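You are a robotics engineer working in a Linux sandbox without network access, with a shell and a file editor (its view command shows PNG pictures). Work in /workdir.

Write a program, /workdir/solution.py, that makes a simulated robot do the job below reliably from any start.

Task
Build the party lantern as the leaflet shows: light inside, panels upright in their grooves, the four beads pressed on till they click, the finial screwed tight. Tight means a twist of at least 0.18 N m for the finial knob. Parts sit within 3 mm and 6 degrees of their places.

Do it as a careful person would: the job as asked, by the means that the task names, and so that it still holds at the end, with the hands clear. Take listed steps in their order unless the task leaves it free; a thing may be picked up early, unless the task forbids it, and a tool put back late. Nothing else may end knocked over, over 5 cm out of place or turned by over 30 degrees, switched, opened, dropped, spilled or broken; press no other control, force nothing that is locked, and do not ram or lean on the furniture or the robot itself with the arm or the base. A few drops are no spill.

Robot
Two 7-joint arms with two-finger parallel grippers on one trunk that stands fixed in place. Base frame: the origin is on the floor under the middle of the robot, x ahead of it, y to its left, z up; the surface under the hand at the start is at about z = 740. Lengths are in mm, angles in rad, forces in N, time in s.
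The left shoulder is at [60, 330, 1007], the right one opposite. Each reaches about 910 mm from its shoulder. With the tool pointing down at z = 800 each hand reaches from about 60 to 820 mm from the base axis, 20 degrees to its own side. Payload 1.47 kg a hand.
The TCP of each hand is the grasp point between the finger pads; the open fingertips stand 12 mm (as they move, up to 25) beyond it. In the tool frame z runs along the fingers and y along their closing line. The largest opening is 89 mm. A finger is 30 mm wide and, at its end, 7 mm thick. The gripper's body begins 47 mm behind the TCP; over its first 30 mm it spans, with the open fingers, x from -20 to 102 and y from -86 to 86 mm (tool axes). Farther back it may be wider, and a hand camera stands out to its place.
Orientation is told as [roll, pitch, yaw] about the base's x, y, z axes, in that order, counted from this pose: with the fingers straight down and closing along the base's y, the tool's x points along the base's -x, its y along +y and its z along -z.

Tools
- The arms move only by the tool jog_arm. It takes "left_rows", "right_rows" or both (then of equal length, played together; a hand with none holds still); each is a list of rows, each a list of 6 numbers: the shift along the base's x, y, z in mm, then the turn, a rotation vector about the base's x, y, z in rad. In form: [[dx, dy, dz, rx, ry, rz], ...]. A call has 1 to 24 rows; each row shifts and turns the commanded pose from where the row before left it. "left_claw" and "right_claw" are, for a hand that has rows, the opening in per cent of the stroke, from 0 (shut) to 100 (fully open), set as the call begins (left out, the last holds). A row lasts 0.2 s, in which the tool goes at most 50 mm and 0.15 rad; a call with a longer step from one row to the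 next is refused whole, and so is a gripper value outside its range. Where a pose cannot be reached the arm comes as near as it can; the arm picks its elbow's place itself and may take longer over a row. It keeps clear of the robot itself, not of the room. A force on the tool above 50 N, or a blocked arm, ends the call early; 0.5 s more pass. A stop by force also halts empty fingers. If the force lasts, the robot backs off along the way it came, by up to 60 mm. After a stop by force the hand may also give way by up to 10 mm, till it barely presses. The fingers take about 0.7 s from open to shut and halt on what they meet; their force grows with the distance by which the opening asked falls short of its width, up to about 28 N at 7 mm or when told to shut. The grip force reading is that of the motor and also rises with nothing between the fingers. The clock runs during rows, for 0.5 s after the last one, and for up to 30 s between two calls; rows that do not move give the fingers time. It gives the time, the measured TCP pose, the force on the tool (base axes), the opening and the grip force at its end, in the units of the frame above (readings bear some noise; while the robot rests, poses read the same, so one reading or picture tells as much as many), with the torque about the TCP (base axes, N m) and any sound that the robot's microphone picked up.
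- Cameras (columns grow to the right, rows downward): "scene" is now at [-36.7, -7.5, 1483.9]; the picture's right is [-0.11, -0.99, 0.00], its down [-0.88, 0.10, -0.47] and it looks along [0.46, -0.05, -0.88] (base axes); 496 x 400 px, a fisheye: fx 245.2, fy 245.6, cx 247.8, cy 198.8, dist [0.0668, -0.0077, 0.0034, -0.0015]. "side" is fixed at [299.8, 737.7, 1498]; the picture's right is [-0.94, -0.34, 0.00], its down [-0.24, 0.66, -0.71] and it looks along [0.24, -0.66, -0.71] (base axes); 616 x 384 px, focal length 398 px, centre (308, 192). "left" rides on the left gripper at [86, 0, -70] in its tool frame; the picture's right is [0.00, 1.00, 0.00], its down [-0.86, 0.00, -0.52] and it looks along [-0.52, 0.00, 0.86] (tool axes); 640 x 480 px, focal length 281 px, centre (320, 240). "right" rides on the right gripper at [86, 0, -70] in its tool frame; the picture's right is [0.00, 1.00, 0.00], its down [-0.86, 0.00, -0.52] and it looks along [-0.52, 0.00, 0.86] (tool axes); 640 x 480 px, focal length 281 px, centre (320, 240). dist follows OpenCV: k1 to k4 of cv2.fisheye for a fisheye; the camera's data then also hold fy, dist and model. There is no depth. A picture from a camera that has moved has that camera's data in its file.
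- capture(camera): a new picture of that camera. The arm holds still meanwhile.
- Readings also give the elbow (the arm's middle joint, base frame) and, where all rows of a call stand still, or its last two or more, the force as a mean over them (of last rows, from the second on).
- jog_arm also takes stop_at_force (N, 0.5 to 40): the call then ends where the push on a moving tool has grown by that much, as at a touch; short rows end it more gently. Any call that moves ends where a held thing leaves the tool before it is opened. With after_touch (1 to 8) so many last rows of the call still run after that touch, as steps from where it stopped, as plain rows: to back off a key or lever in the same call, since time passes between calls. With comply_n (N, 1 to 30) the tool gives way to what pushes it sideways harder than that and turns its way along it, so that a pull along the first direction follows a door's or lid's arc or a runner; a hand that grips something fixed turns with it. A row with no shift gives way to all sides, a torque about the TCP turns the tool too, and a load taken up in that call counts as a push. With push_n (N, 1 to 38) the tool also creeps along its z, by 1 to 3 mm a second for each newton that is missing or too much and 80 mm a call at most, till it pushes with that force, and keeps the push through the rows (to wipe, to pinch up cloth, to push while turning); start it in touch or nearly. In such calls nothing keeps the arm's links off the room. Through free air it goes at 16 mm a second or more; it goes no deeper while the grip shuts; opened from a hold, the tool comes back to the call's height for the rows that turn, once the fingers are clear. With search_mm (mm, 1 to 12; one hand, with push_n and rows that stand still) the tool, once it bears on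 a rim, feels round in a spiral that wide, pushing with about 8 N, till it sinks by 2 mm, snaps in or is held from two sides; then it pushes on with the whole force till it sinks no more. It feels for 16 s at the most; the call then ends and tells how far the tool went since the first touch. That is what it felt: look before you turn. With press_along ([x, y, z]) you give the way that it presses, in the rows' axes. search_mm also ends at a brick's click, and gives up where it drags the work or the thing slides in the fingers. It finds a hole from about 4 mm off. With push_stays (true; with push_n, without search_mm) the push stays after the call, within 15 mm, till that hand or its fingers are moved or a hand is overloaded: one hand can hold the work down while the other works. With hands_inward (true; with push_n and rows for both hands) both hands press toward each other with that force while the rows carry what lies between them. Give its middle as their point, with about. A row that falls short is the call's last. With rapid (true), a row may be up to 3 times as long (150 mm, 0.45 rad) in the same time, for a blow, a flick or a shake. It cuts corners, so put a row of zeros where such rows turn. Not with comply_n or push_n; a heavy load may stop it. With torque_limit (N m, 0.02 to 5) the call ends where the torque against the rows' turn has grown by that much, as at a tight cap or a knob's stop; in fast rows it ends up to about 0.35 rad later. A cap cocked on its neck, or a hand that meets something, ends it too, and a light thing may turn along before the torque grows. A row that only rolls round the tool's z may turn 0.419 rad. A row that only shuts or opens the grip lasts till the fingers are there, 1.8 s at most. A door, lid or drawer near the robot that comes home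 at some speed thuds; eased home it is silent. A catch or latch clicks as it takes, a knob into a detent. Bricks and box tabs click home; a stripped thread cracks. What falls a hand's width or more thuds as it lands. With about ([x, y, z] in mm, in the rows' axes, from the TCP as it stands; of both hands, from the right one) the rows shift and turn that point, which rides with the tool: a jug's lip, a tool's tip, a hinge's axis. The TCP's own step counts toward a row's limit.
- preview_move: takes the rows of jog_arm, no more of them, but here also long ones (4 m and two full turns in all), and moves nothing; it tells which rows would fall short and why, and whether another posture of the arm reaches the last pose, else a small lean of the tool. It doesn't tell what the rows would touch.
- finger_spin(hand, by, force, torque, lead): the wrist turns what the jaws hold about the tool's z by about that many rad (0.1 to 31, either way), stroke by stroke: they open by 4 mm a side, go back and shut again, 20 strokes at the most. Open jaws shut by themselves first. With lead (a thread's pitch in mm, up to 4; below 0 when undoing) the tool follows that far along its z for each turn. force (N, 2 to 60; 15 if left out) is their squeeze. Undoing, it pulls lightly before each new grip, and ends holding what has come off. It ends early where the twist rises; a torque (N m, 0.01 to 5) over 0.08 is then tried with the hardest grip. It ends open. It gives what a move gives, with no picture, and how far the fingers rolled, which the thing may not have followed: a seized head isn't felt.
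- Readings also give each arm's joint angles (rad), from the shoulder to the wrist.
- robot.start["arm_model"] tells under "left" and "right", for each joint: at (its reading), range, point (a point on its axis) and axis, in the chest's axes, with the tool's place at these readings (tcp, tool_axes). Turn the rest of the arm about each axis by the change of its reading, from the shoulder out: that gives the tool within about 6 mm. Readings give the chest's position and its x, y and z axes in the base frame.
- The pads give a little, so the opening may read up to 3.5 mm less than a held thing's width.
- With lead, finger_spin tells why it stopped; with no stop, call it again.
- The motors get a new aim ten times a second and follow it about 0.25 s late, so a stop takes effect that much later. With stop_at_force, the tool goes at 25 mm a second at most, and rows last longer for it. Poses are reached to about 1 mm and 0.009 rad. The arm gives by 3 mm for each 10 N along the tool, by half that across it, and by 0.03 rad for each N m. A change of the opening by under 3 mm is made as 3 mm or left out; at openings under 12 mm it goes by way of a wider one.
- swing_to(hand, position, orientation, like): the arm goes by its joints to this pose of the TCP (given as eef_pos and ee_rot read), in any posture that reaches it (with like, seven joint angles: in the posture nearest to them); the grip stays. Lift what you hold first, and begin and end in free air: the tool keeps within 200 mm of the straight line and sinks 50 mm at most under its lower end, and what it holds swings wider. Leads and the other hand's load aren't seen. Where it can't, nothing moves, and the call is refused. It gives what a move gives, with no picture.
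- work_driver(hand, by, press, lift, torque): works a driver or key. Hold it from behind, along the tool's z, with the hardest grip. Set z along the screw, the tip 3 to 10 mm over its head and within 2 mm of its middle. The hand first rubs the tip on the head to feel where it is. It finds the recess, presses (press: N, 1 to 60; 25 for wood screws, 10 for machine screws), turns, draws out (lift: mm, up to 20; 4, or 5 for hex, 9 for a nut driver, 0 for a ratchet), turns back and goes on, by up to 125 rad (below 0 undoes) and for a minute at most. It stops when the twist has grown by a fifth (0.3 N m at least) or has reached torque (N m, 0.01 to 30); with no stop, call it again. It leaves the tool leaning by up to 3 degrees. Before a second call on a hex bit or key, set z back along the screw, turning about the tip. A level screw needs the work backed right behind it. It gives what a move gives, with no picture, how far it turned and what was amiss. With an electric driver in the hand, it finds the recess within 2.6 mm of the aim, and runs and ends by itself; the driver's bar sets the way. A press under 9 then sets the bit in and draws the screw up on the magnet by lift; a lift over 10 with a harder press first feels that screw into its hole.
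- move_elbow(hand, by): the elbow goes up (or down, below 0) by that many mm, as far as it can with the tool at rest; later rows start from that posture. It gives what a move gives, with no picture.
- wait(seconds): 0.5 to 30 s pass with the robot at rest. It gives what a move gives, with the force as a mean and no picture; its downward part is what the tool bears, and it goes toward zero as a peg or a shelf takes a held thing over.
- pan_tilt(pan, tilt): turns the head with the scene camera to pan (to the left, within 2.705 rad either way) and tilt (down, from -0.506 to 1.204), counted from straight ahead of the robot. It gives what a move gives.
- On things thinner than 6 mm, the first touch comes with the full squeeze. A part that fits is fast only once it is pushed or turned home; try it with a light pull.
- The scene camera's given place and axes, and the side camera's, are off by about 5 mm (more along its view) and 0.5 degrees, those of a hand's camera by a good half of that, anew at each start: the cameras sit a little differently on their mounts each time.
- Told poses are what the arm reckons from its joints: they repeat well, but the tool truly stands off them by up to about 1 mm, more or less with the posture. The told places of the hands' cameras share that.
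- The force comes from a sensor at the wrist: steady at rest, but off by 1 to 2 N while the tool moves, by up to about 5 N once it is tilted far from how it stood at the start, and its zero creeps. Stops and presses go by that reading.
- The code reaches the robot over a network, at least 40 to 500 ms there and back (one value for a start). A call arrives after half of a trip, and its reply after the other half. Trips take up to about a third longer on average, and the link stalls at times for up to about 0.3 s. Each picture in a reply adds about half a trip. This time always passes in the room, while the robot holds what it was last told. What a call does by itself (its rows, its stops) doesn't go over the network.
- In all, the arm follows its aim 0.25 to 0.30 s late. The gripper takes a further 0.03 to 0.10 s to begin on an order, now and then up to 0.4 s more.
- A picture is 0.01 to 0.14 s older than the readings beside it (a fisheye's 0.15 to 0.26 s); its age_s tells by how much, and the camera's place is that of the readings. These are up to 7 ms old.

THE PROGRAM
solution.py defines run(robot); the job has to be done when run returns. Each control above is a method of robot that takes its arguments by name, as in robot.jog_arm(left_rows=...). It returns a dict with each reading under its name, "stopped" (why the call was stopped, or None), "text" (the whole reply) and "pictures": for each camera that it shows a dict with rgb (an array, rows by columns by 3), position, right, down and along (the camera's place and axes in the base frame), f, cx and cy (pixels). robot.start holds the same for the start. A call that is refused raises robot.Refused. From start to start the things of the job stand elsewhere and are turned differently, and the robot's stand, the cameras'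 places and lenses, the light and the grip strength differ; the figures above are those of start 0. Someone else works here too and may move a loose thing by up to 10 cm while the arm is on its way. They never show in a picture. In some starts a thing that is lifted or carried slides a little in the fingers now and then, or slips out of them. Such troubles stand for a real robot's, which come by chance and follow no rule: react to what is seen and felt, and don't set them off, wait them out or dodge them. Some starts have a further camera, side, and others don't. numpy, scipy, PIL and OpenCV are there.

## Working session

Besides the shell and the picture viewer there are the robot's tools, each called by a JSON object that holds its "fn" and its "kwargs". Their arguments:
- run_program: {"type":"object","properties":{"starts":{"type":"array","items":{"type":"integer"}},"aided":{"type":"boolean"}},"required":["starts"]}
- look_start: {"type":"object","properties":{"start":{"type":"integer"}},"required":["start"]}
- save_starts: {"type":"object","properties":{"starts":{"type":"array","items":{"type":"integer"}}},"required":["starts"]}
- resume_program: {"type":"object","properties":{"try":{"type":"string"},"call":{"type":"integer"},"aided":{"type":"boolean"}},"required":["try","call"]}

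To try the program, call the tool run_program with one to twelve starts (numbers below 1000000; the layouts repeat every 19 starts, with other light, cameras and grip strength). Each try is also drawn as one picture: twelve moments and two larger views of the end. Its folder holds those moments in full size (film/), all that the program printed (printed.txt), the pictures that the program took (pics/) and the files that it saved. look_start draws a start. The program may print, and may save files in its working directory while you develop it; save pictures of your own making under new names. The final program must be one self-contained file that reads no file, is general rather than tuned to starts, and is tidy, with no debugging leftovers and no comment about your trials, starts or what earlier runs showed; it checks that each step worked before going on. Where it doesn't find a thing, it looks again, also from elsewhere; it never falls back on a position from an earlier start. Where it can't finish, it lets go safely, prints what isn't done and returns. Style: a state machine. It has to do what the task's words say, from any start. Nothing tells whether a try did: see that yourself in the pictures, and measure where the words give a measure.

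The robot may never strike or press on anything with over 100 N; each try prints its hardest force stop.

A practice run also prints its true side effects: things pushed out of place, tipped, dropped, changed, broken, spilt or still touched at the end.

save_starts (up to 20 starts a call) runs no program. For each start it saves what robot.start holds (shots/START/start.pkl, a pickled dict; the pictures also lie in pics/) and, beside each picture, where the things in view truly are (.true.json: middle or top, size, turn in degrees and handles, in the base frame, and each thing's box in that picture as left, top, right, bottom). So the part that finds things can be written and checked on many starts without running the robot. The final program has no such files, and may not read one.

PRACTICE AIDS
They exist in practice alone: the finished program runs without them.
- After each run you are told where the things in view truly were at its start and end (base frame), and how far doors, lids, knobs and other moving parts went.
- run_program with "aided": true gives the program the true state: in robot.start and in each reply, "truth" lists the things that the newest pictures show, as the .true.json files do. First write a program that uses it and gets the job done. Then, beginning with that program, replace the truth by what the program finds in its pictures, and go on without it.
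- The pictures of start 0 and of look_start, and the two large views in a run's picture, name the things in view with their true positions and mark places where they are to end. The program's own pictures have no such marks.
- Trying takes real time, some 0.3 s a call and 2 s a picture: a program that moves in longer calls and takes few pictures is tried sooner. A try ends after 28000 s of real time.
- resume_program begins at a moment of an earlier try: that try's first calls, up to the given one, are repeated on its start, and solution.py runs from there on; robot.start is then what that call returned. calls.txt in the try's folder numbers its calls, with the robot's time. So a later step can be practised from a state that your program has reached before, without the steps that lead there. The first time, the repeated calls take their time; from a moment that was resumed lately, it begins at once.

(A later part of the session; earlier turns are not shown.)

```bash
cd /workdir && ls -la . src runs && cat src/a_head.py src/b_shape.py
```

```text
.:
total 144
drwxr-xr-x  9 agent agent  4096 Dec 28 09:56 .
drwxr-xr-x 22 root  root   4096 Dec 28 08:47 ..
-rw-r--r--  1 agent agent  1170 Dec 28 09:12 cal1.py
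-rw-r--r--  1 agent agent  1399 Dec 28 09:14 cal2.py
-rw-r--r--  1 agent agent  1537 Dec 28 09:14 cal3.py
-rw-r--r--  1 agent agent 18798 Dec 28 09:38 cal9.pkl
-rw-r--r--  1 agent agent   952 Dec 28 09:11 colstat.py
-rw-r--r--  1 agent agent  4048 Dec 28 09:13 dims.py
-rw-r--r--  1 agent agent  3065 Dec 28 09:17 ex1.py
-rw-r--r--  1 agent agent  2087 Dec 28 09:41 ex2.py
-rw-r--r--  1 agent agent  1250 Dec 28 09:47 ex3.py
-rw-r--r--  1 agent agent  1947 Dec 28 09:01 explore_base.py
-rw-r--r--  1 agent agent  1336 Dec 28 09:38 fit1.py
-rw-r--r--  1 agent agent  2419 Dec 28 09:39 fit2.py
-rw-r--r--  1 agent agent  2397 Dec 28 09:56 lib.py
-rw-r--r--  1 agent agent  1203 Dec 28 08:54 mont.py
-rw-r--r--  1 agent agent   659 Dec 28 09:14 mounts.pkl
-rw-r--r--  1 agent agent  1536 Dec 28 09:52 ortho.py
-rw-r--r--  1 agent agent  3206 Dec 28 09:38 parts_fit.py
drwxr-xr-x  2 agent agent  4096 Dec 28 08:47 pics
drwxr-xr-x 12 agent agent  4096 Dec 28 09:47 runs
drwxr-xr-x 21 agent agent  4096 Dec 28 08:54 shots
-rw-r--r--  1 agent agent   458 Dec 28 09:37 show.py
-rw-r--r--  1 agent agent  2978 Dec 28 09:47 solution.py
drwxr-xr-x  2 agent agent  4096 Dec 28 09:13 src
drwxr-xr-x  2 agent agent  4096 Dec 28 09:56 src_old
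drwxr-xr-x  3 agent agent  4096 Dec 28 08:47 start0
-rw-r--r--  1 agent agent  1717 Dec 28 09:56 t_cal.py
-rw-r--r--  1 agent agent   370 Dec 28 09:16 tt.py
drwxr-xr-x  2 agent agent  4096 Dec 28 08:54 v
-rw-r--r--  1 agent agent   892 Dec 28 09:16 z.py
-rw-r--r--  1 agent agent   323 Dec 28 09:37 zz.py

runs:
total 48
drwxr-xr-x 12 agent agent 4096 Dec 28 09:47 .
drwxr-xr-x  9 agent agent 4096 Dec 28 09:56 ..
drwxr-xr-x  4 agent agent 4096 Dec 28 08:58 002_start0
drwxr-xr-x  4 agent agent 4096 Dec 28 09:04 003_start3
drwxr-xr-x  4 agent agent 4096 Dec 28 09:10 004_start16
drwxr-xr-x  4 agent agent 4096 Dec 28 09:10 004_start2
drwxr-xr-x  4 agent agent 4096 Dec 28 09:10 004_start4
drwxr-xr-x  4 agent agent 4096 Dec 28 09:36 005_start9
drwxr-xr-x  4 agent agent 4096 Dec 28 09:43 006_start10
drwxr-xr-x  4 agent agent 4096 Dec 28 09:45 006_start14
drwxr-xr-x  4 agent agent 4096 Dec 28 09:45 006_start6
drwxr-xr-x  4 agent agent 4096 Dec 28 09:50 007_start1

src:
total 48
drwxr-xr-x 2 agent agent  4096 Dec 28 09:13 .
drwxr-xr-x 9 agent agent  4096 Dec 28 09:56 ..
-rw-r--r-- 1 agent agent  2659 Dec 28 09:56 a_head.py
-rw-r--r-- 1 agent agent  5810 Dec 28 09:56 b_shape.py
-rw-r--r-- 1 agent agent 10518 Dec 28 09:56 c_parts.py
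-rw-r--r-- 1 agent agent 13200 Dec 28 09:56 d_picture.py
"""Builds the party lantern in the order of its leaflet.

The hand cameras find the parts: colour marks give a rough pose, and a fit of the part's
edges gives the exact one.  A state machine (Builder) then takes each part through
choose, approach, grasp, carry, seat, fasten, release and check.

Lengths are in mm and angles in rad.  A pose is a 4x4 matrix; a part's own frame has
its origin in the middle of its foot and z along its axis.
"""
import math
from collections import Counter, namedtuple

import cv2
import numpy as np
from scipy.spatial import ConvexHull
from scipy.spatial.transform import Rotation

# ------------------------------------------------------------------ poses

X, Y, Z = np.eye(3)
DOWN = np.diag([-1.0, 1.0, -1.0])       # the tool's axes with the fingers straight down
QUARTER, HALF, FULL = math.pi / 2, math.pi, 2 * math.pi


def unit(v):
    return np.asarray(v, float) / (np.linalg.norm(v) + 1e-12)


def turn(vector):
    return cv2.Rodrigues(np.asarray(vector, float))[0]


def turn_of(matrix):
    return Rotation.from_matrix(matrix).as_rotvec()


def pose(position=(0, 0, 0), axes=None):
    result = np.eye(4)
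    result[:3, 3] = position
    if axes is not None:
        result[:3, :3] = axes
    return result


def inverse(p):
    return pose(-p[:3, :3].T @ p[:3, 3], p[:3, :3].T)


def apply(p, points):
    return np.asarray(points, float) @ p[:3, :3].T + p[:3, 3]


def shifted(p, shift):
    return pose(p[:3, 3] + shift, p[:3, :3])


def nudged(p, step, axes=np.eye(3)):
    """The pose shifted by step[:3] and turned about its origin by step[3:6], both in axes."""
    return pose(p[:3, 3] + axes @ step[:3], turn(axes @ step[3:6]) @ p[:3, :3])


def step_between(a, b):
    """The shift and the turn, in the base's axes, that take the pose a to b."""
    return np.r_[b[:3, 3] - a[:3, 3], turn_of(b[:3, :3] @ a[:3, :3].T)]


def gap_between(a, b):
    """How far apart two poses are: a distance and an angle."""
    step = step_between(a, b)
    return np.linalg.norm(step[:3]), np.linalg.norm(step[3:])


def upright(position, yaw=0.0):
    return pose(position, turn(Z * yaw))


def yaw_of(p):
    return np.arctan2(p[..., 1, 0] - p[..., 0, 1], p[..., 0, 0] + p[..., 1, 1])


def tilt_of(p):
    return math.acos(np.clip(p[2, 2], -1, 1))


def wrap(angle, period=FULL):
    return (angle + period / 2) % period - period / 2


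def heading(angle):
    return np.array([math.cos(angle), math.sin(angle), 0.0])


def apart(a, b):
    """The level distance of two poses."""
    return float(np.linalg.norm(a[:2, 3] - b[:2, 3]))


def ramp(value, zero, one):
    return np.clip((value - zero) / (one - zero), 0, 1)


# ------------------------------------------------------------------ shapes

TONES = ("red", "green", "gold", "brown", "white", "paper", "dark")
CORNERS = ((1, 1), (-1, 1), (-1, -1), (1, -1))


def box(x, y, z):
    return [(i, j, k) for i in x for j in y for k in z]


def square(half, z, centre=(0, 0)):
    return [(centre[0] + i * half, centre[1] + j * half, z) for i, j in CORNERS]


def circle(radius, z, centre=(0, 0), sides=24):
    return [(centre[0] + radius * math.cos(a), centre[1] + radius * math.sin(a), z)
            for a in np.arange(sides) * FULL / sides]


def turned(profile, centre=(0, 0), sides=24):
    return [point for radius, z in profile for point in circle(radius, z, centre, sides)]


def spaced(a, b, spacing):
    count = max(1, round(np.linalg.norm(b - a) / spacing))
    return a + (np.arange(count)[:, None] + 0.5) / count * (b - a)


class Shape:
    """Convex solids, and sample points on those of their edges that a picture can show."""

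    def __init__(self, spacing=2.0):
        self.spacing = spacing
        self.hulls, self.planes, self.tones = [], [], []
        self.edges = np.zeros((0, 14))      # point, tangent, two face normals, tone, is a rim
        self.wire = np.zeros((0, 3))        # points on all edges, for clearances

    def edge(self, a, b, first, second, tone, rim, keep):
        rest = np.r_[unit(b - a), first, second, TONES.index(tone), rim]
        rows = [np.r_[point, rest] for point in spaced(a, b, self.spacing) if keep(point)]
        self.edges = np.vstack([self.edges, *rows])

    def solid(self, points, tone, keep=lambda point: True):
        """Adds the convex hull of the points; keep(point) tells which of its edges show."""
        hull = ConvexHull(np.asarray(points, float))
        self.hulls.append(hull.points[hull.vertices])
        self.planes.append(np.unique(hull.equations.round(5), axis=0))
        self.tones.append(tone)
        wire = [self.wire, self.hulls[-1]]
        for face, others in enumerate(hull.neighbors):
            for corner, other in enumerate(others):
                first, second = hull.equations[face, :3], hull.equations[other, :3]
                if other > face and first @ second < 0.99999:
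                    a, b = hull.points[np.delete(hull.simplices[face], corner)]
                    wire.append(spaced(a, b, 2 * self.spacing))
                    if keep:
                        self.edge(a, b, first, second, tone, False, keep)
        self.wire = np.vstack(wire)
        return self

    def rim(self, loop, face, tone, keep=lambda point: True):
        """Adds the rim of a face: anticlockwise about its normal for a hole, else clockwise."""
        loop = np.asarray(loop, float)
        for a, b in zip(loop, np.roll(loop, -1, axis=0)):
            self.edge(a, b, face, unit(np.cross(face, b - a)), tone, True, keep)
        return self

    def add(self, other, at):
        axes = at[:3, :3]
        self.hulls += [apply(at, hull) for hull in other.hulls]
        for planes in other.planes:
            normals = planes[:, :3] @ axes.T
            self.planes.append(np.c_[normals, planes[:, 3] - normals @ at[:3, 3]])
        self.tones += other.tones
        vectors = (other.edges[:, 3:12].reshape(-1, 3) @ axes.T).reshape(-1, 9)
        self.edges = np.vstack([self.edges, np.c_[apply(at, other.edges[:, :3]), vectors, other.edges[:, 12:]]])
        self.wire = np.vstack([self.wire, apply(at, other.wire)])
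        return self

    def finish(self):
        corners = np.vstack(self.hulls)
        self.corners = corners[ConvexHull(corners).vertices]
        self.low, self.high = corners.min(0), corners.max(0)
        self.middle = (self.low + self.high) / 2
        self.balls = [(h.mean(0), np.linalg.norm(h - h.mean(0), axis=1).max()) for h in self.hulls]
        self.wire = self.wire[np.unique(np.round(self.wire / 2), axis=0, return_index=True)[1]]
        return self

    def hides(self, eye, points):
        """Which of the points lie behind this shape as seen from the eye (own frame)."""
        hidden = np.zeros(len(points), bool)
        rays = points - eye
        squares = (rays * rays).sum(1)
        for planes, (centre, radius) in zip(self.planes, self.balls):
            along = np.clip(rays @ (centre - eye) / squares, 0, 1)
            near = np.linalg.norm(eye + along[:, None] * rays - centre, axis=1) < radius
            near = np.flatnonzero(near & ~hidden)
            if len(near):
                rate = rays[near] @ planes[:, :3].T
                rate[np.abs(rate) < 1e-9] = 1e-9
                hit = -(planes[:, :3] @ eye + planes[:, 3]) / rate
                enter = np.where(rate < 0, hit, 0).max(1)
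                leave = np.where(rate > 0, hit, 1).min(1)
                hidden[near] = enter < leave
        return hidden

    def distance(self, points, limit):
        """How near the points (own frame) come at the least, up to limit; below 0 inside."""
        points = points[((points > self.low - limit) & (points < self.high + limit)).all(1)]
        if not len(points):
            return limit
        return min(limit, min((points @ p[:, :3].T + p[:, 3]).max(1).min() for p in self.planes))


def joined(bodies):
    """One shape made of (shape, pose) pairs."""
    whole = Shape()
    for shape, at in bodies:
        whole.add(shape, at)
    return whole.finish()


def clearance(shape, at, other, there, limit):
    """The room between two shapes, up to limit."""
    to_other = inverse(there) @ at
    corners = apply(to_other, shape.corners)
    if (corners.min(0) > other.high + limit).any() or (corners.max(0) < other.low - limit).any():
        return limit
    return min(other.distance(apply(to_other, shape.wire), limit),
               shape.distance(apply(inverse(to_other), other.wire), limit))
```

```bash
cd /workdir && cat src/c_parts.py
```

```text
# ------------------------------------------------------------------ the hand

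STROKE = 89.0


def tip_reach(opening):
    """How far the fingertips stand beyond the TCP."""
    return math.sqrt(55.0 ** 2 - (opening / 2 - 9.0) ** 2) - 30.04


def finger_shape():
    """The finger on the tool's +y side, with the middle of its pad's end at the origin."""
    def slab(half, faces, end, radius, back):
        arc = [(half - radius + radius * math.cos(a), end - radius + radius * math.sin(a))
               for a in np.linspace(0, QUARTER, 4)] + [(half, back)]
        return [(side * x, y, z) for x, z in arc for side in (-1, 1) for y in faces]

    shape = Shape(1.0)
    shape.solid(slab(14.8, (0, 3.7), -0.9, 3, -39), "dark", lambda p: p[2] > -35)
    shape.solid(slab(16, (3.7, 7), 0.4, 4, -40), "dark", lambda p: p[2] > -17)
    shape.solid(box((-8, 8), (7, 12.5), (-40, -9)), "dark", None)
    shape.solid(box((-17, 17), (2, 20), (-58, -41)), "dark", None)
    return shape.finish()


def palm_shape():
    """The gripper's body with its camera and the wrist."""
    shape = Shape(3.0)
    shape.solid(box((-22, 22), (-52, 52), (-47,)) + box((-37, 37), (-52, 52), (-150,)), "white", None)
    shape.solid(box((-57, -30), (-17, 17), (-125, -80)), "dark", None)
    shape.solid(box((72, 105), (-14, 14), (-100, -78)) + box((90, 96), (-14, 14), (-65,)), "dark", None)
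    shape.solid(box((72,), (-8, 8), (-100, -85)) + box((37,), (-8, 8), (-132, -115)), "dark", None)
    shape.solid(turned([(42, -150), (48, -290)], sides=8), "white", None)
    return shape.finish()


FINGER, PALM = finger_shape(), palm_shape()
LINK = Shape(3.0).solid(box((-16, 16), (2, 20), (-44,)) + box((-16, 16), (45,), (-60, -85))
                        + box((-16, 16), (8,), (-85,)), "dark", None).finish()


def finger_poses(tool, opening):
    return [tool @ upright((0, side * opening / 2, tip_reach(opening)), QUARTER * (1 - side))
            for side in (1, -1)]


def hand_bodies(tool, opening):
    """The two fingers, then the rest of the hand, as (shape, pose) pairs."""
    fingers = finger_poses(tool, opening)
    return [(shape, at) for shape in (FINGER, LINK) for at in fingers] + [(PALM, tool)]


# ------------------------------------------------------------------ the kit

TABLE, MAT = 740.0, 749.0               # levels
PLATE, ROD_TOP = 20.0, 146.0            # heights in the lantern's base
RODS = [(55.0 * i, 55.0 * j) for i, j in CORNERS]


def base_shape():
    shape = Shape(3.0).solid(square(75, 0) + square(75, PLATE), "brown", None)
    shape.rim(square(75, PLATE)[::-1], Z, "brown")
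    for rod in RODS:
        shape.solid(turned([(2.5, PLATE), (2.5, ROD_TOP - 2), (1.2, ROD_TOP)], rod, 12), "gold",
                    lambda p: p[2] > PLATE + 5)
        shape.rim(square(10.3, PLATE, rod), Z, "brown")
    return shape.solid(turned([(23.9, PLATE), (23.9, PLATE + 5.6)]), "gold").finish()


def light_shape():
    shape = Shape(2.0).solid(turned([(19, 0), (19, 29), (18, 30)]), "white")
    flame = turned([(1.5, 30), (3.9, 35), (3.5, 39), (0.5, 47)], sides=12)
    return shape.solid(flame, "gold", lambda p: p[2] > 32).finish()


def post_shape():
    shape = Shape(2.0).solid(square(6, 0) + square(6, 110), "red", None)
    for i, j in CORNERS:
        shape.solid(box((2.7 * i, 10 * i), (2.7 * j, 10 * j), (0, 110)), "red", lambda p: abs(p[:2]).max() > 6.5)
    return shape.rim(circle(3.05, 110, sides=12), Z, "red").finish()


def panel_shape():
    return Shape(2.0).solid(box((-48, 48), (-2, 2), (0, 101)), "gold").finish()


def frame_shape():
    shape = Shape(3.0)
    for side in (1, -1):
        shape.solid(box((35.3 * side, 72 * side), (-72, 72), (0, 12)), "brown", None)
        shape.solid(box((-35.3, 35.3), (35.3 * side, 72 * side), (0, 12)), "brown", None)
    shape.rim(square(71.9, 12)[::-1], Z, "brown").rim(square(35.3, 12), Z, "brown")
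    for rod in RODS:
        shape.rim(circle(3.5, 12, rod, 12), Z, "brown")
    return shape.finish()


def bead_shape():
    return Shape(1.5).solid(turned([(9, 0), (9, 15), (6.4, 18.6), (2.5, 20.8)]), "gold").finish()


def large_roof_shape():
    shape = Shape(2.5)
    shape.solid(square(66, 33) + square(66, 36.6) + square(38, 45), "green", None)
    shape.solid(square(38, 45) + square(18, 56), "green", None)
    shape.rim(square(66, 36.6)[::-1], Z, "green", lambda p: abs(p[:2]).min() < 62)
    shape.solid(square(18, 56) + square(18, 76), "red", lambda p: p[2] > 59)
    shape.solid(square(5, 76) + square(5, 90) + square(3, 96), "red", lambda p: 77 < p[2] < 95.9)
    shape.solid(turned([(2.5, 96), (2.5, 109), (1.8, 110)], sides=12), "gold", lambda p: p[2] > 97)
    shape.solid(square(32, 0) + square(39.5, 7.5) + square(39.5, 33), "red", None)
    return shape.finish()


def small_roof_shape():
    shape = Shape(2.0).solid(square(40, 0) + square(40, 2.7) + square(11, 12), "green", None)
    shape.rim(square(40, 2.7)[::-1], Z, "green", lambda p: abs(p[:2]).min() < 36)
    shape.solid(square(11, 12) + square(11, 26), "red", lambda p: p[2] > 15)
    return shape.rim(square(5.5, 26), Z, "red").finish()


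def finial_shape():
    shape = Shape(1.5)
    shape.solid(turned([(10.4, 0), (12.9, 3.2), (12.9, 13.4), (9.6, 16.7), (6.3, 19)]), "gold", lambda p: p[2] < 18.9)
    shape.solid(turned([(6.3, 19), (8.3, 23.9), (5.7, 30.1), (0.6, 35)]), "gold", lambda p: p[2] > 19.1)
    return shape.finish()


def marks(tone, points, weight=1.0):
    """Points at which a thing shows the tone or, with a weight below 0, doesn't."""
    return [(*point, TONES.index(tone), weight) for point in points]


def border(half, z, along):
    """Points on the sides of a square."""
    return [p for t in along for p in ((half, t, z), (-half, t, z), (t, half, z), (t, -half, z))]


def column(heights, x=0.0, y=0.0):
    return [(x, y, z) for z in heights]


def lying(radius, middle, axis=Y):
    """The pose of a part that lies on its side."""
    return pose(Z * radius, turn(axis * QUARTER)) @ pose(-Z * middle)


class Kind:
    """A sort of thing.

    period is the turn about its axis after which it looks the same (0 if it is round).
    Its marks within core of the middle show however it is turned.  rests are the poses
    in which it can stand or lie, each with the headings that differ.
    """

    def __init__(self, name, shape, period, core, signs, count=1, side=None, headings=None):
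        self.name, self.shape, self.period, self.core, self.count = name, shape, period, core, count
        self.marks = np.array(signs, float)
        if headings is None:
            headings = np.arange(0, period or 0.1, QUARTER / 12)
        self.rests = [(np.eye(4), headings)]
        if side is not None:
            self.rests.append((side, np.arange(0, FULL, FULL / (48 if period else 12))))

    def twins(self, at):
        """The poses that look the same as this one."""
        return [at @ upright((0, 0, 0), yaw) for yaw in np.arange(0, FULL - 0.01, self.period or FULL / 24)]


BASE = Kind("base", base_shape(), QUARTER, 70,
            marks("brown", circle(66, PLATE, sides=8) + border(69, PLATE, (-68, -35, 35)))
            + marks("gold", circle(23, 25, sides=6) + [(*rod, z) for rod in RODS for z in (60, 100, 138)])
            + marks("brown", border(86, PLATE, (-60, 0, 60)), -0.4))
LIGHT = Kind("light", light_shape(), 0, 15,
             marks("white", circle(14, 28, sides=8) + circle(12, 16, sides=4)) + marks("gold", column((36, 39)), 2)
             + marks("white", circle(32, 22, sides=8), -1), side=lying(19, 15))
POST = Kind("post", post_shape(), QUARTER, 10,
            marks("red", column((6, 25, 45, 55, 65, 85)) + square(7, 109) + square(7, 4))
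            + marks("red", circle(20, 108, sides=8), -0.5), count=4, side=lying(10, 55))
PANEL = Kind("panel", panel_shape(), HALF, 5,
             marks("gold", [(x, 0, 99) for x in range(-44, 45, 11)] + column((40, 60, 80), 45)
                   + column((40, 60, 80), -45)) + marks("gold", [(-58, 0, 99), (58, 0, 99)], -1), count=4)
FRAME = Kind("top frame", frame_shape(), QUARTER, 62,
             marks("brown", circle(61, 12, sides=8) + border(67, 12, (-66, -35, 35)) + border(41, 12, (-40, 0)))
             + marks("brown", border(82, 12, (-60, 0, 60)) + square(20, 12), -0.7))
BEAD = Kind("bead", bead_shape(), 0, 12,
            marks("gold", circle(6, 11, sides=6) + column((4, 17))) + marks("gold", circle(19, 10, sides=10), -0.7),
            count=4, side=lying(9, 10))
LARGE_ROOF = Kind("large roof", large_roof_shape(), QUARTER, 60,
                  marks("green", border(59, 38, (-45, 0, 45)) + border(42, 44, (0,))) + marks("red", square(11, 75))
                  + marks("green", border(76, 36, (-55, 0, 55)), -0.7))
SMALL_ROOF = Kind("small roof", small_roof_shape(), QUARTER, 36,
                  marks("green", border(33, 4, (-22, 0, 22))) + marks("red", square(7, 24))
                  + marks("green", border(50, 3, (-32, 0, 32)), -0.7))
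FINIAL = Kind("finial", finial_shape(), 0, 12,
              marks("gold", circle(10, 8, sides=6) + column((3, 14, 22, 26, 29)))
              + marks("gold", circle(24, 8, sides=10), -0.5), side=lying(12.9, 8))

# The posts stand on a row of pins on the mat and the panels in a row of racks beside them.
# The mat's frame has its origin under the first pin.
MAT_MIDDLE, MAT_HALF, MAT_CORNER = np.array([90.0, -155.0]), np.array([159.5, 379.0]), 18.0
STORED = ([(POST, upright((60.0 * k, 0, 0))) for k in range(4)]
          + [(PANEL, upright((60.0 * k, 130, 0), QUARTER)) for k in range(4)])
HOLDERS = {POST: Shape().solid(square(2, 0) + square(2, 26), "dark", None).finish(),
           PANEL: Shape().solid(box((-49, 49), (-11, 11), (0, 19)), "dark", None).finish()}
STORE = Kind("rows of posts and panels", joined((kind.shape, at) for kind, at in STORED), FULL, 10,
             [(*apply(at, mark[:3]), *mark[3:]) for kind, at in STORED for mark in kind.marks],
             headings=np.arange(-0.6, 0.61, 0.025))
LEAFLET = Kind("leaflet", Shape(5.0).solid(box((-8, 180), (-220, 220), (0,)) + box((-8,), (-220, 220), (15,))
                                           + box((152, 180), (-220, 220), (272,)), "paper", None).finish(), FULL, 30,
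               marks("paper", [(x, y, 10 + 1.56 * x) for x in (4, 20, 50) for y in np.linspace(-195, 195, 9)])
               + marks("paper", [(-16, y, 0) for y in np.linspace(-195, 195, 14)]
                       + [(x, y, 10 + 1.56 * x) for x in (4, 20) for y in (-235, 235)], -1),
               headings=np.arange(-0.6, 0.61, 0.04))
```

```bash
cd /workdir && cat src/d_picture.py
```

```text
# ------------------------------------------------------------------ pictures

def tones_of(rgb):
    """How well each colour fits each of TONES, from 0 to 1, along a new first axis."""
    red, green, blue = (rgb[..., k] + 6.0 for k in range(3))
    a, b = np.log(red / green), np.log(green / blue)
    pale = ramp(a + b, 0.56, 0.4) * ramp(a, -0.15, -0.05)
    return np.stack([
        ramp(a, 0.6, 0.9) * ramp(a - b, 0.2, 0.5),
        ramp(a, 0.0, -0.3),
        ramp(b, 0.62, 0.92) * ramp(a, 0.85, 0.62),
        ramp(a - b, 0.04, 0.2) * ramp(a, 1.0, 0.75) * ramp(a, 0.15, 0.28) * ramp(green, 150, 120),
        pale * ramp(green, 85, 125),
        pale * ramp(green, 40, 60) * ramp(green, 235, 210),
        ramp(red, 125, 85) * ramp(np.abs(a) + np.abs(b), 0.6, 0.35)])


class Picture:
    """A hand camera's picture with the tool's pose and the fingers' opening at that moment."""

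    def __init__(self, shot, tool, mount, opening):
        self.rgb = np.asarray(shot["rgb"], np.float32)
        self.focal = float(shot["f"])
        self.centre = np.array([shot["cx"], shot["cy"]], float) - 0.5
        self.size = np.array(self.rgb.shape[1::-1])
        self.tool, self.mount, self.opening = tool, mount, opening
        self._tones = None

    @property
    def camera(self):
        return self.tool @ self.mount

    @property
    def tones(self):
        """The maps of TONES, each widened by a pixel."""
        if self._tones is None:
            maps = tones_of(cv2.GaussianBlur(self.rgb, (0, 0), 0.9))
            self._tones = np.array([cv2.dilate(m, np.ones((3, 3))) for m in maps], np.float16)
        return self._tones

    def pixels(self, local):
        """The pixels of points given in the camera's frame."""
        return self.centre + self.focal * local[..., :2] / np.maximum(local[..., 2:], 1.0)

    def shows(self, pixels, margin=3):
        return ((pixels >= margin) & (pixels <= self.size - 1 - margin)).all(-1)

    def hand(self):
        """The parts of the hand that are in the camera's view."""
        return hand_bodies(self.tool, self.opening)[:4]


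def visible_edges(picture, shape, at, others):
    """The edge samples of the shape that the picture should show, with pixels and outward normals."""
    to_camera = inverse(picture.camera) @ at
    eye = inverse(to_camera)[:3, 3]
    edges = shape.edges
    view = eye - edges[:, :3]
    view /= np.linalg.norm(view, axis=1, keepdims=True)
    first, second = (view * edges[:, 6:9]).sum(1), (view * edges[:, 9:12]).sum(1)
    rim = edges[:, 13] > 0
    edges = edges[np.where(rim, first > 0.15, first * second < 0)]
    rim = edges[:, 13:] > 0
    local = apply(to_camera, edges[:, :3])
    pixels = picture.pixels(local)
    outward = np.where(rim, edges[:, 9:12], edges[:, 6:9] + edges[:, 9:12])
    tangents = picture.pixels(apply(to_camera, edges[:, :3] + 0.1 * edges[:, 3:6])) - pixels
    lengths = np.linalg.norm(tangents, axis=1)
    normals = tangents[:, ::-1] * (1, -1) / (lengths[:, None] + 1e-9)
    side = picture.pixels(apply(to_camera, edges[:, :3] + 0.1 * outward)) - pixels
    normals *= np.sign((normals * side).sum(1))[:, None]
    good = picture.shows(pixels) & (local[:, 2] > 20) & (lengths * local[:, 2] > 0.02 * picture.focal)
    lifted = edges[:, :3] + 0.3 * np.where(rim, edges[:, 6:9], outward)
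    good[good] = ~shape.hides(eye, lifted[good])
    for other, there in others:
        if good.any():
            to_other = inverse(there) @ at
            good[good] = ~other.hides(apply(to_other, eye), apply(to_other, edges[good, :3]))
    chosen = np.flatnonzero(good)
    cells = np.round(pixels[chosen] / 2).astype(int) @ (1, 4096)
    chosen = chosen[np.unique(cells, return_index=True)[1]]
    return edges[chosen], pixels[chosen], normals[chosen]


def find_edges(picture, edges, pixels, normals, reach):
    """Seeks each edge along its normal; gives how far off it lies and how clear it is (0 to 1)."""
    steps = np.arange(-reach - 3, reach + 3.1, 0.5)
    profile = 0
    for side in (-1.0, 0.0, 1.0):
        spots = (pixels[:, None] + steps[None, :, None] * normals[:, None]
                 + side * (normals[:, ::-1] * (1, -1))[:, None]).astype(np.float32)
        profile = profile + cv2.remap(picture.rgb, spots[..., 0], spots[..., 1], cv2.INTER_LINEAR,
                                      borderMode=cv2.BORDER_REPLICATE) / 3
    rows, count = np.arange(len(edges)), len(steps) - 10
    tone = tones_of(profile)[edges[:, 12].astype(int), rows]

    def mean(values, shifts):
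        return sum(values[:, 5 + k:5 + k + count] for k in shifts) / len(shifts)

    inside, outside = mean(tone, (-2, -3, -4, -5)), mean(tone, (2, 3, 4, 5))
    before, after = mean(profile, (-1, -2)), mean(profile, (1, 2))
    slope = np.linalg.norm((after - before) * (0.55, 0.75, 0.37), axis=2)
    contrast = np.linalg.norm(np.log((after + 12) / (before + 12)), axis=2)
    clear = (0.15 + 0.85 * inside) * contrast / (contrast + 0.25) * (0.55 + 0.45 * (inside - outside))
    peak = np.zeros_like(slope, bool)
    peak[:, 1:-1] = (slope[:, 1:-1] >= slope[:, :-2]) & (slope[:, 1:-1] > slope[:, 2:])
    places = steps[5:5 + count]
    best = (clear * peak * np.exp(-0.5 * (places / reach) ** 2)).argmax(1).clip(1, count - 2)
    left, top, right = (slope[rows, best + k] for k in (-1, 0, 1))
    fine = 0.25 * (left - right) / np.minimum(left - 2 * top + right, -1e-6)
    return places[best] + fine.clip(-0.25, 0.25), (clear * peak)[rows, best]


class Match:
    """The edges of one shape as they were found in one picture."""

    def __init__(self, picture, shape, at, others, reach):
        edges, pixels, self.normals = visible_edges(picture, shape, at, others)
        self.picture, self.points = picture, edges[:, :3]
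        self.off, clear = np.zeros((2, 0))
        if len(edges):
            self.off, clear = find_edges(picture, edges, pixels, self.normals, reach)
        self.found = pixels + self.off[:, None] * self.normals
        self.weights = ramp(clear, 0.04, 0.3)

    def misses(self, to_camera):
        return ((self.picture.pixels(apply(to_camera, self.points)) - self.found) * self.normals).sum(1)


def solve(misses, weights, start, spread, scale, rounds=3):
    """Robust least squares for parameters that are expected within spread of zero."""
    values = np.array(start, float)
    probes = np.diag(np.minimum(spread, 1.0) * 1e-3)
    for _ in range(rounds):
        now = misses(values)
        slopes = np.array([(misses(values + p) - now) / p.sum() for p in probes]).T * spread
        firm = weights / (1 + (now / scale) ** 2)
        normal = slopes.T @ (slopes * firm[:, None]) + np.eye(len(values))
        values = values - spread * np.linalg.solve(normal, slopes.T @ (firm * now) + values / spread)
    return values


def support_of(misses, weights):
    """The share of the edge samples that were found where they belong."""
    return float((ramp(np.abs(misses), 1.4, 0.5) * ramp(weights, 0, 0.3)).sum() / (len(misses) + 3))


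class Fit:
    """A shape's pose fitted to pictures.

    spread tells how far each of its three shifts and three turns (in axes, about its
    middle) may be from the guess; others are the bodies that may hide it.
    """

    def __init__(self, shape, guess, pictures, spread, others=(), axes=np.eye(3), reaches=(8, 5, 3, 2)):
        spread = np.r_[spread, 0.2]         # the last: how much too large things look, in pixels
        values = np.zeros(7)
        start, back = guess @ pose(shape.middle), pose(-shape.middle)
        views = [inverse(picture.camera) for picture in pictures]

        def placed(v):
            return nudged(start, v, axes) @ back

        def misses(v):
            at = placed(v)
            return np.concatenate([m.misses(view @ at) for m, view in zip(matches, views)]) + v[6]

        for reach in reaches:
            matches = [Match(p, shape, placed(values), [*others, *p.hand()], reach) for p in pictures]
            weights = np.concatenate([m.weights for m in matches])
            values = solve(misses, weights, values, spread, 0.3 * reach)
        self.pose, self.count = placed(values), len(weights)
        self.support = support_of(misses(values), weights)


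def calibrate(pictures, base, others):
    """Fits the camera's mount to the open fingers and to views of the base from several sides.

    The pictures get the new mount.  Gives the base's pose and the least support of any picture.
    """
    told = pictures[0].mount
    spread = np.array([3, 3, 8, 0.008, 0.008, 0.008, 6, 6, 0.7, 0.001, 0.001, 0.05, 0.2])
    values = np.zeros(len(spread))
    sights = [(picture, BASE.shape, None) for picture in pictures]
    sights += [(picture, FINGER, at) for picture in pictures for at in finger_poses(picture.tool, picture.opening)]

    def adopt(v):
        for picture in pictures:
            picture.mount = nudged(told, v, told[:3, :3])
        return [nudged(base, v[6:]) if at is None else at for _, _, at in sights]

    def misses(v):
        return [m.misses(inverse(m.picture.camera) @ at) + v[12] for m, at in zip(matches, adopt(v))]

    for reach in (14, 11, 8, 6, 4, 3, 2, 2):
        matches = [Match(picture, shape, at, [] if shape is FINGER else [*others, *picture.hand()], reach)
                   for (picture, shape, _), at in zip(sights, adopt(values))]
        weights = np.concatenate([m.weights for m in matches])
        values = solve(lambda v: np.concatenate(misses(v)), weights, values, spread, 0.3 * reach, 2)
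    supports = [support_of(miss, m.weights) for miss, m in zip(misses(values), matches)]
    return nudged(base, values[6:]), min(supports[:len(pictures)] + [np.mean(supports[len(pictures):])])


class Evidence:
    """What pictures say for a kind of thing at a place, leaving out what known bodies explain."""

    def __init__(self, pictures, bodies):
        self.views = [(p, inverse(p.camera), *self.cover(p, [*bodies, *p.hand()])) for p in pictures]

    @staticmethod
    def cover(picture, bodies):
        """For each pixel, the depth and the tone of the nearest known solid."""
        depth = np.full(picture.rgb.shape[:2], np.inf, np.float32)
        tones = np.full(picture.rgb.shape[:2], -1, np.int16)
        to_camera = inverse(picture.camera)
        solids = [(apply(to_camera @ at, hull), tone) for shape, at in bodies
                  for hull, tone in zip(shape.hulls, shape.tones)]
        for local, tone in sorted(solids, key=lambda solid: -solid[0][:, 2].mean()):
            if local[:, 2].min() > 5:
                outline = cv2.convexHull(picture.pixels(local).round().astype(np.int32))
                for layer, value in ((depth, float(local[:, 2].mean())), (tones, TONES.index(tone))):
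                    cv2.fillConvexPoly(layer, outline, value)
                    cv2.polylines(layer, [outline], True, value, 3)
        return depth, tones

    def scores(self, signs, spots):
        """For each spot, how well the marks show around it (up to 1), and in how many views."""
        tones, weights = signs[:, 3].astype(int), signs[:, 4]
        shown, seen = np.zeros((2, len(spots), len(signs)), np.float32)
        for picture, to_camera, depth, covering in self.views:
            local = apply(to_camera, spots)[:, None] + signs[:, :3] @ to_camera[:3, :3].T
            pixels = picture.pixels(local)
            valid = picture.shows(pixels) & (local[..., 2] > 30) & (local[..., 2] < 620)
            u, v = np.moveaxis((pixels * valid[..., None]).round().astype(int), -1, 0)
            valid &= (depth[v, u] > local[..., 2]) & (covering[v, u] != tones)
            shown += picture.tones[tones, v, u] * valid
            seen += valid
        own, foreign = np.maximum(weights, 0), np.minimum(weights, 0)
        score = shown @ own / (seen @ own + 0.15 * own.sum())
        score += shown @ foreign / (seen @ (weights < 0) + 1)
        return score, seen @ own / own.sum()

    def score(self, kind, at):
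        signs = np.c_[kind.marks[:, :3] @ at[:3, :3].T, kind.marks[:, 3:]]
        score, views = self.scores(signs, at[None, :3, 3])
        return float(score[0]), float(views[0])

    def search(self, kind, spots, least=0.4, most=6):
        """Rough poses of the kind resting on some of the spots, the likeliest first."""
        found = []
        for rest, headings in kind.rests:
            signs = np.c_[apply(rest, kind.marks[:, :3]), kind.marks[:, 3:]]
            core = self.scores(signs[(signs[:, 4] > 0) & (np.hypot(*signs[:, :2].T) <= kind.core)], spots)[0]
            likely = spots[np.argsort(-core)[:min(1500, int((core > 0.3).sum()))]]
            table = np.array([self.scores(np.c_[signs[:, :3] @ turn(Z * yaw).T, signs[:, 3:]], likely)[0]
                              for yaw in headings])
            found += [(table[k, i], upright(likely[i], headings[k]) @ rest, likely[i])
                      for i, k in enumerate(table.argmax(0)) if table[k, i] > least]
        best = []
        for score, at, spot in sorted(found, key=lambda item: -item[0]):
            if len(best) < most and all(np.linalg.norm(spot - other) > 14 for _, other in best):
                best.append((at, spot))
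        return [at for at, _ in best]
```

```bash
cd /workdir && cat lib.py t_cal.py tt.py mont.py
```

```text
"""development: loads the sources as one module"""
import glob as _g, pickle, json, time, sys
for _f in sorted(_g.glob('/workdir/src/[a-y]_*.py')): exec(compile(open(_f).read(),_f,'exec'))
np.set_printoptions(suppress=True,linewidth=200,precision=2)
from mont import mont
def told_camera(p): 
    u,_,v=np.linalg.svd(np.c_[p['right'],p['down'],p['along']]); return pose(p['position'],u@v)
def told_tool(d,h): return pose(d[h+'_eef_pos'],Rotation.from_euler('xyz',d[h+'_ee_rot']).as_matrix()@DOWN)
def load_log(path):
    L=pickle.load(open(path,'rb')); out=[]; M={}
    for n,h,p,d in L: M.setdefault(h,[]).append(inverse(told_tool(d,h))@told_camera(p))
    M={h:pose(np.mean([m[:3,3] for m in ms],0),Rotation.from_matrix([m[:3,:3] for m in ms]).mean().as_matrix()) for h,ms in M.items()}
    for n,h,p,d in L:
        q=Picture(p,told_camera(p)@inverse(M[h]),M[h],d[h+'_opening']); q.name=n; q.side=h; q.d=d; out.append(q)
    return out
def truth(s):
    T={}
    for t in json.load(open(f'/workdir/shots/{s%19}/pics/000_scene.true.json'))['things']: T.setdefault(t['name'],[]).append(t)
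    return T
def project(pic,pts): return pic.pixels(apply(inverse(pic.camera),np.atleast_2d(pts)))
def brief(p): return '(%.1f,%.1f,%.1f y%.1f t%.1f)'%(*p[:3,3],math.degrees(yaw_of(p)),math.degrees(tilt_of(p)))
def draw(pic,items,scale=3,crop=None,gamma=0.7,size=None,text=None):
    """items: (shape,pose[,others])"""
    ms=[Match(pic,it[0],it[1],(list(it[2]) if len(it)>2 else [])+([] if it[0] is FINGER else pic.hand()),2) for it in items]
    if crop is None:
        u=np.vstack([project(pic,apply(it[1],it[0].corners)) for it in items]); lo=np.maximum(u.min(0)-15,0); hi=np.minimum(u.max(0)+15,pic.size)
        if (hi-lo).min()<5: lo,hi=np.zeros(2),pic.size
        crop=[int(lo[0]),int(lo[1]),int(hi[0]),int(hi[1])]
    im=pic.rgb[crop[1]:crop[3],crop[0]:crop[2]]
    if size: scale=size/max(im.shape[:2])
    im=cv2.resize((255*(im/255)**gamma).astype('u1'),None,fx=scale,fy=scale,interpolation=cv2.INTER_CUBIC)
    for m in ms:
        for f,n,o,w in zip(m.found,m.normals,m.off,m.weights):
            q=((f-o*n-crop[:2]+.5)*scale-.5)*8
            cv2.circle(im,(int(q[0]),int(q[1])),9 if scale>1.5 else 5,(0,255,255) if abs(o)<1 and w>.15 else (255,0,255),-1,cv2.LINE_AA,3)
    im=np.ascontiguousarray(im[::-1,::-1])
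    if text: cv2.putText(im,text,(2,12),0,.45,(255,255,0),1)
    return im
t0=__import__('time').time()
from lib import *
print('load',time.time()-t0)
def grid(c,r,z,step=4):
    g=np.mgrid[-r:r+1:step,-r:r+1:step].reshape(2,-1).T+c[:2]; return np.c_[g,np.full(len(g),z)]
for s,d in ((2,'004_start2'),(4,'004_start4'),(16,'004_start16')):
    P=load_log(f'runs/{d}/log.pkl'); t=time.time()
    g=Evidence(P[:2],[]).search(BASE,grid(np.array([500,0]),350,MAT)); print(s,[brief(a) for a in g[:3]],truth(s)['lantern base'][0]['centre'],'%.1f'%(time.time()-t))
    for h in ('left','right'):
        Q=[p for p in P if p.side==h and p.name=='base']; Q=[Q[0],Q[2],Q[3]]; m0=Q[0].mount; t=time.time()
        f=Fit(BASE.shape,g[0],Q,[8,8,1,.001,.001,.1],reaches=(16,12,8))
        b,sup=calibrate(Q,f.pose,[]); print(h,brief(b),'%.2f'%sup,step_between(np.eye(4),inverse(m0)@Q[0].mount)*[1,1,1,1e3,1e3,1e3],'%.1f'%(time.time()-t))
        for p in P:
            if p.side==h: p.mount=Q[0].mount
    Q=[p for p in P if p.name in('base','start')]; known=[(BASE.shape,b)]
    for kind in (STORE,LEAFLET,LARGE_ROOF,FRAME,SMALL_ROOF,LIGHT,FINIAL,BEAD):
        t=time.time(); E=Evidence(Q,known); g=E.search(kind,grid(b[:3,3],480,TABLE if kind is LEAFLET else MAT,8 if kind is LEAFLET else 4)); t1=time.time()-t
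        out=[]
        for a in g[:kind.count+1]:
            if kind is LEAFLET: out.append(brief(a)+'%.2f'%E.score(kind,a)[0]); continue
            f=Fit(kind.shape,a,Q,[5,5,5,.2,.2,.2],known); out.append('%s %.2f>%.2f s%.2f n%d'%(brief(f.pose),E.score(kind,a)[0],E.score(kind,f.pose)[0],f.support,f.count))
            if len(out)<=kind.count: known.append((kind.shape,f.pose))
        print(' ',kind.name,'%.1f %.1f'%(t1,time.time()-t),*out)
print(pickle.load(open('mounts.pkl','rb')))
from lib import *
import sys
for s in (map(int,sys.argv[1:]) if len(sys.argv)>1 else range(19)):
    T=truth(s); f=lambda t:'%d,%d,%d y%d%s'%(*t['centre'],t['yaw'],' t%d'%t['tilt'] if t['tilt']>2 else '')
    print(s,'|'.join(f"{k.split()[-1] if 'roof' not in k else k[0]+'roof'} "+(';'.join(f(t) for t in (v if k in('corner bead',) else v[:1]))) for k,v in T.items()))
import sys, numpy as np, cv2
from PIL import Image
def mont(files, out, cols=2, scale=1.0, crop=None, rot=False):
    ims=[]
    for f in files:
        im=np.array(Image.open(f).convert('RGB')) if isinstance(f,str) else f
        if crop: im=im[crop[1]:crop[3],crop[0]:crop[2]]
        if rot: im=im[::-1,::-1]
        im=cv2.resize(np.ascontiguousarray(im),None,fx=scale,fy=scale,interpolation=cv2.INTER_CUBIC if scale>=1 else cv2.INTER_AREA)
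        if isinstance(f,str): cv2.putText(im,f[-28:],(3,14),0,0.45,(255,255,0),1)
        ims.append(im)
    h=max(i.shape[0] for i in ims); w=max(i.shape[1] for i in ims)
    rows=(len(ims)+cols-1)//cols
    M=np.zeros((rows*h,cols*w,3),np.uint8)
    for k,i in enumerate(ims):
        M[(k//cols)*h:(k//cols)*h+i.shape[0],(k%cols)*w:(k%cols)*w+i.shape[1]]=i
    Image.fromarray(M).save(out)
if __name__=='__main__':
    import argparse
    a=argparse.ArgumentParser(); a.add_argument('out'); a.add_argument('files',nargs='+'); a.add_argument('-c',type=int,default=2); a.add_argument('-s',type=float,default=1); a.add_argument('--crop',type=int,nargs=4); a.add_argument('-r',action='store_true')
    a=a.parse_args(); mont(a.files,a.out,a.c,a.s,a.crop,a.r)
```

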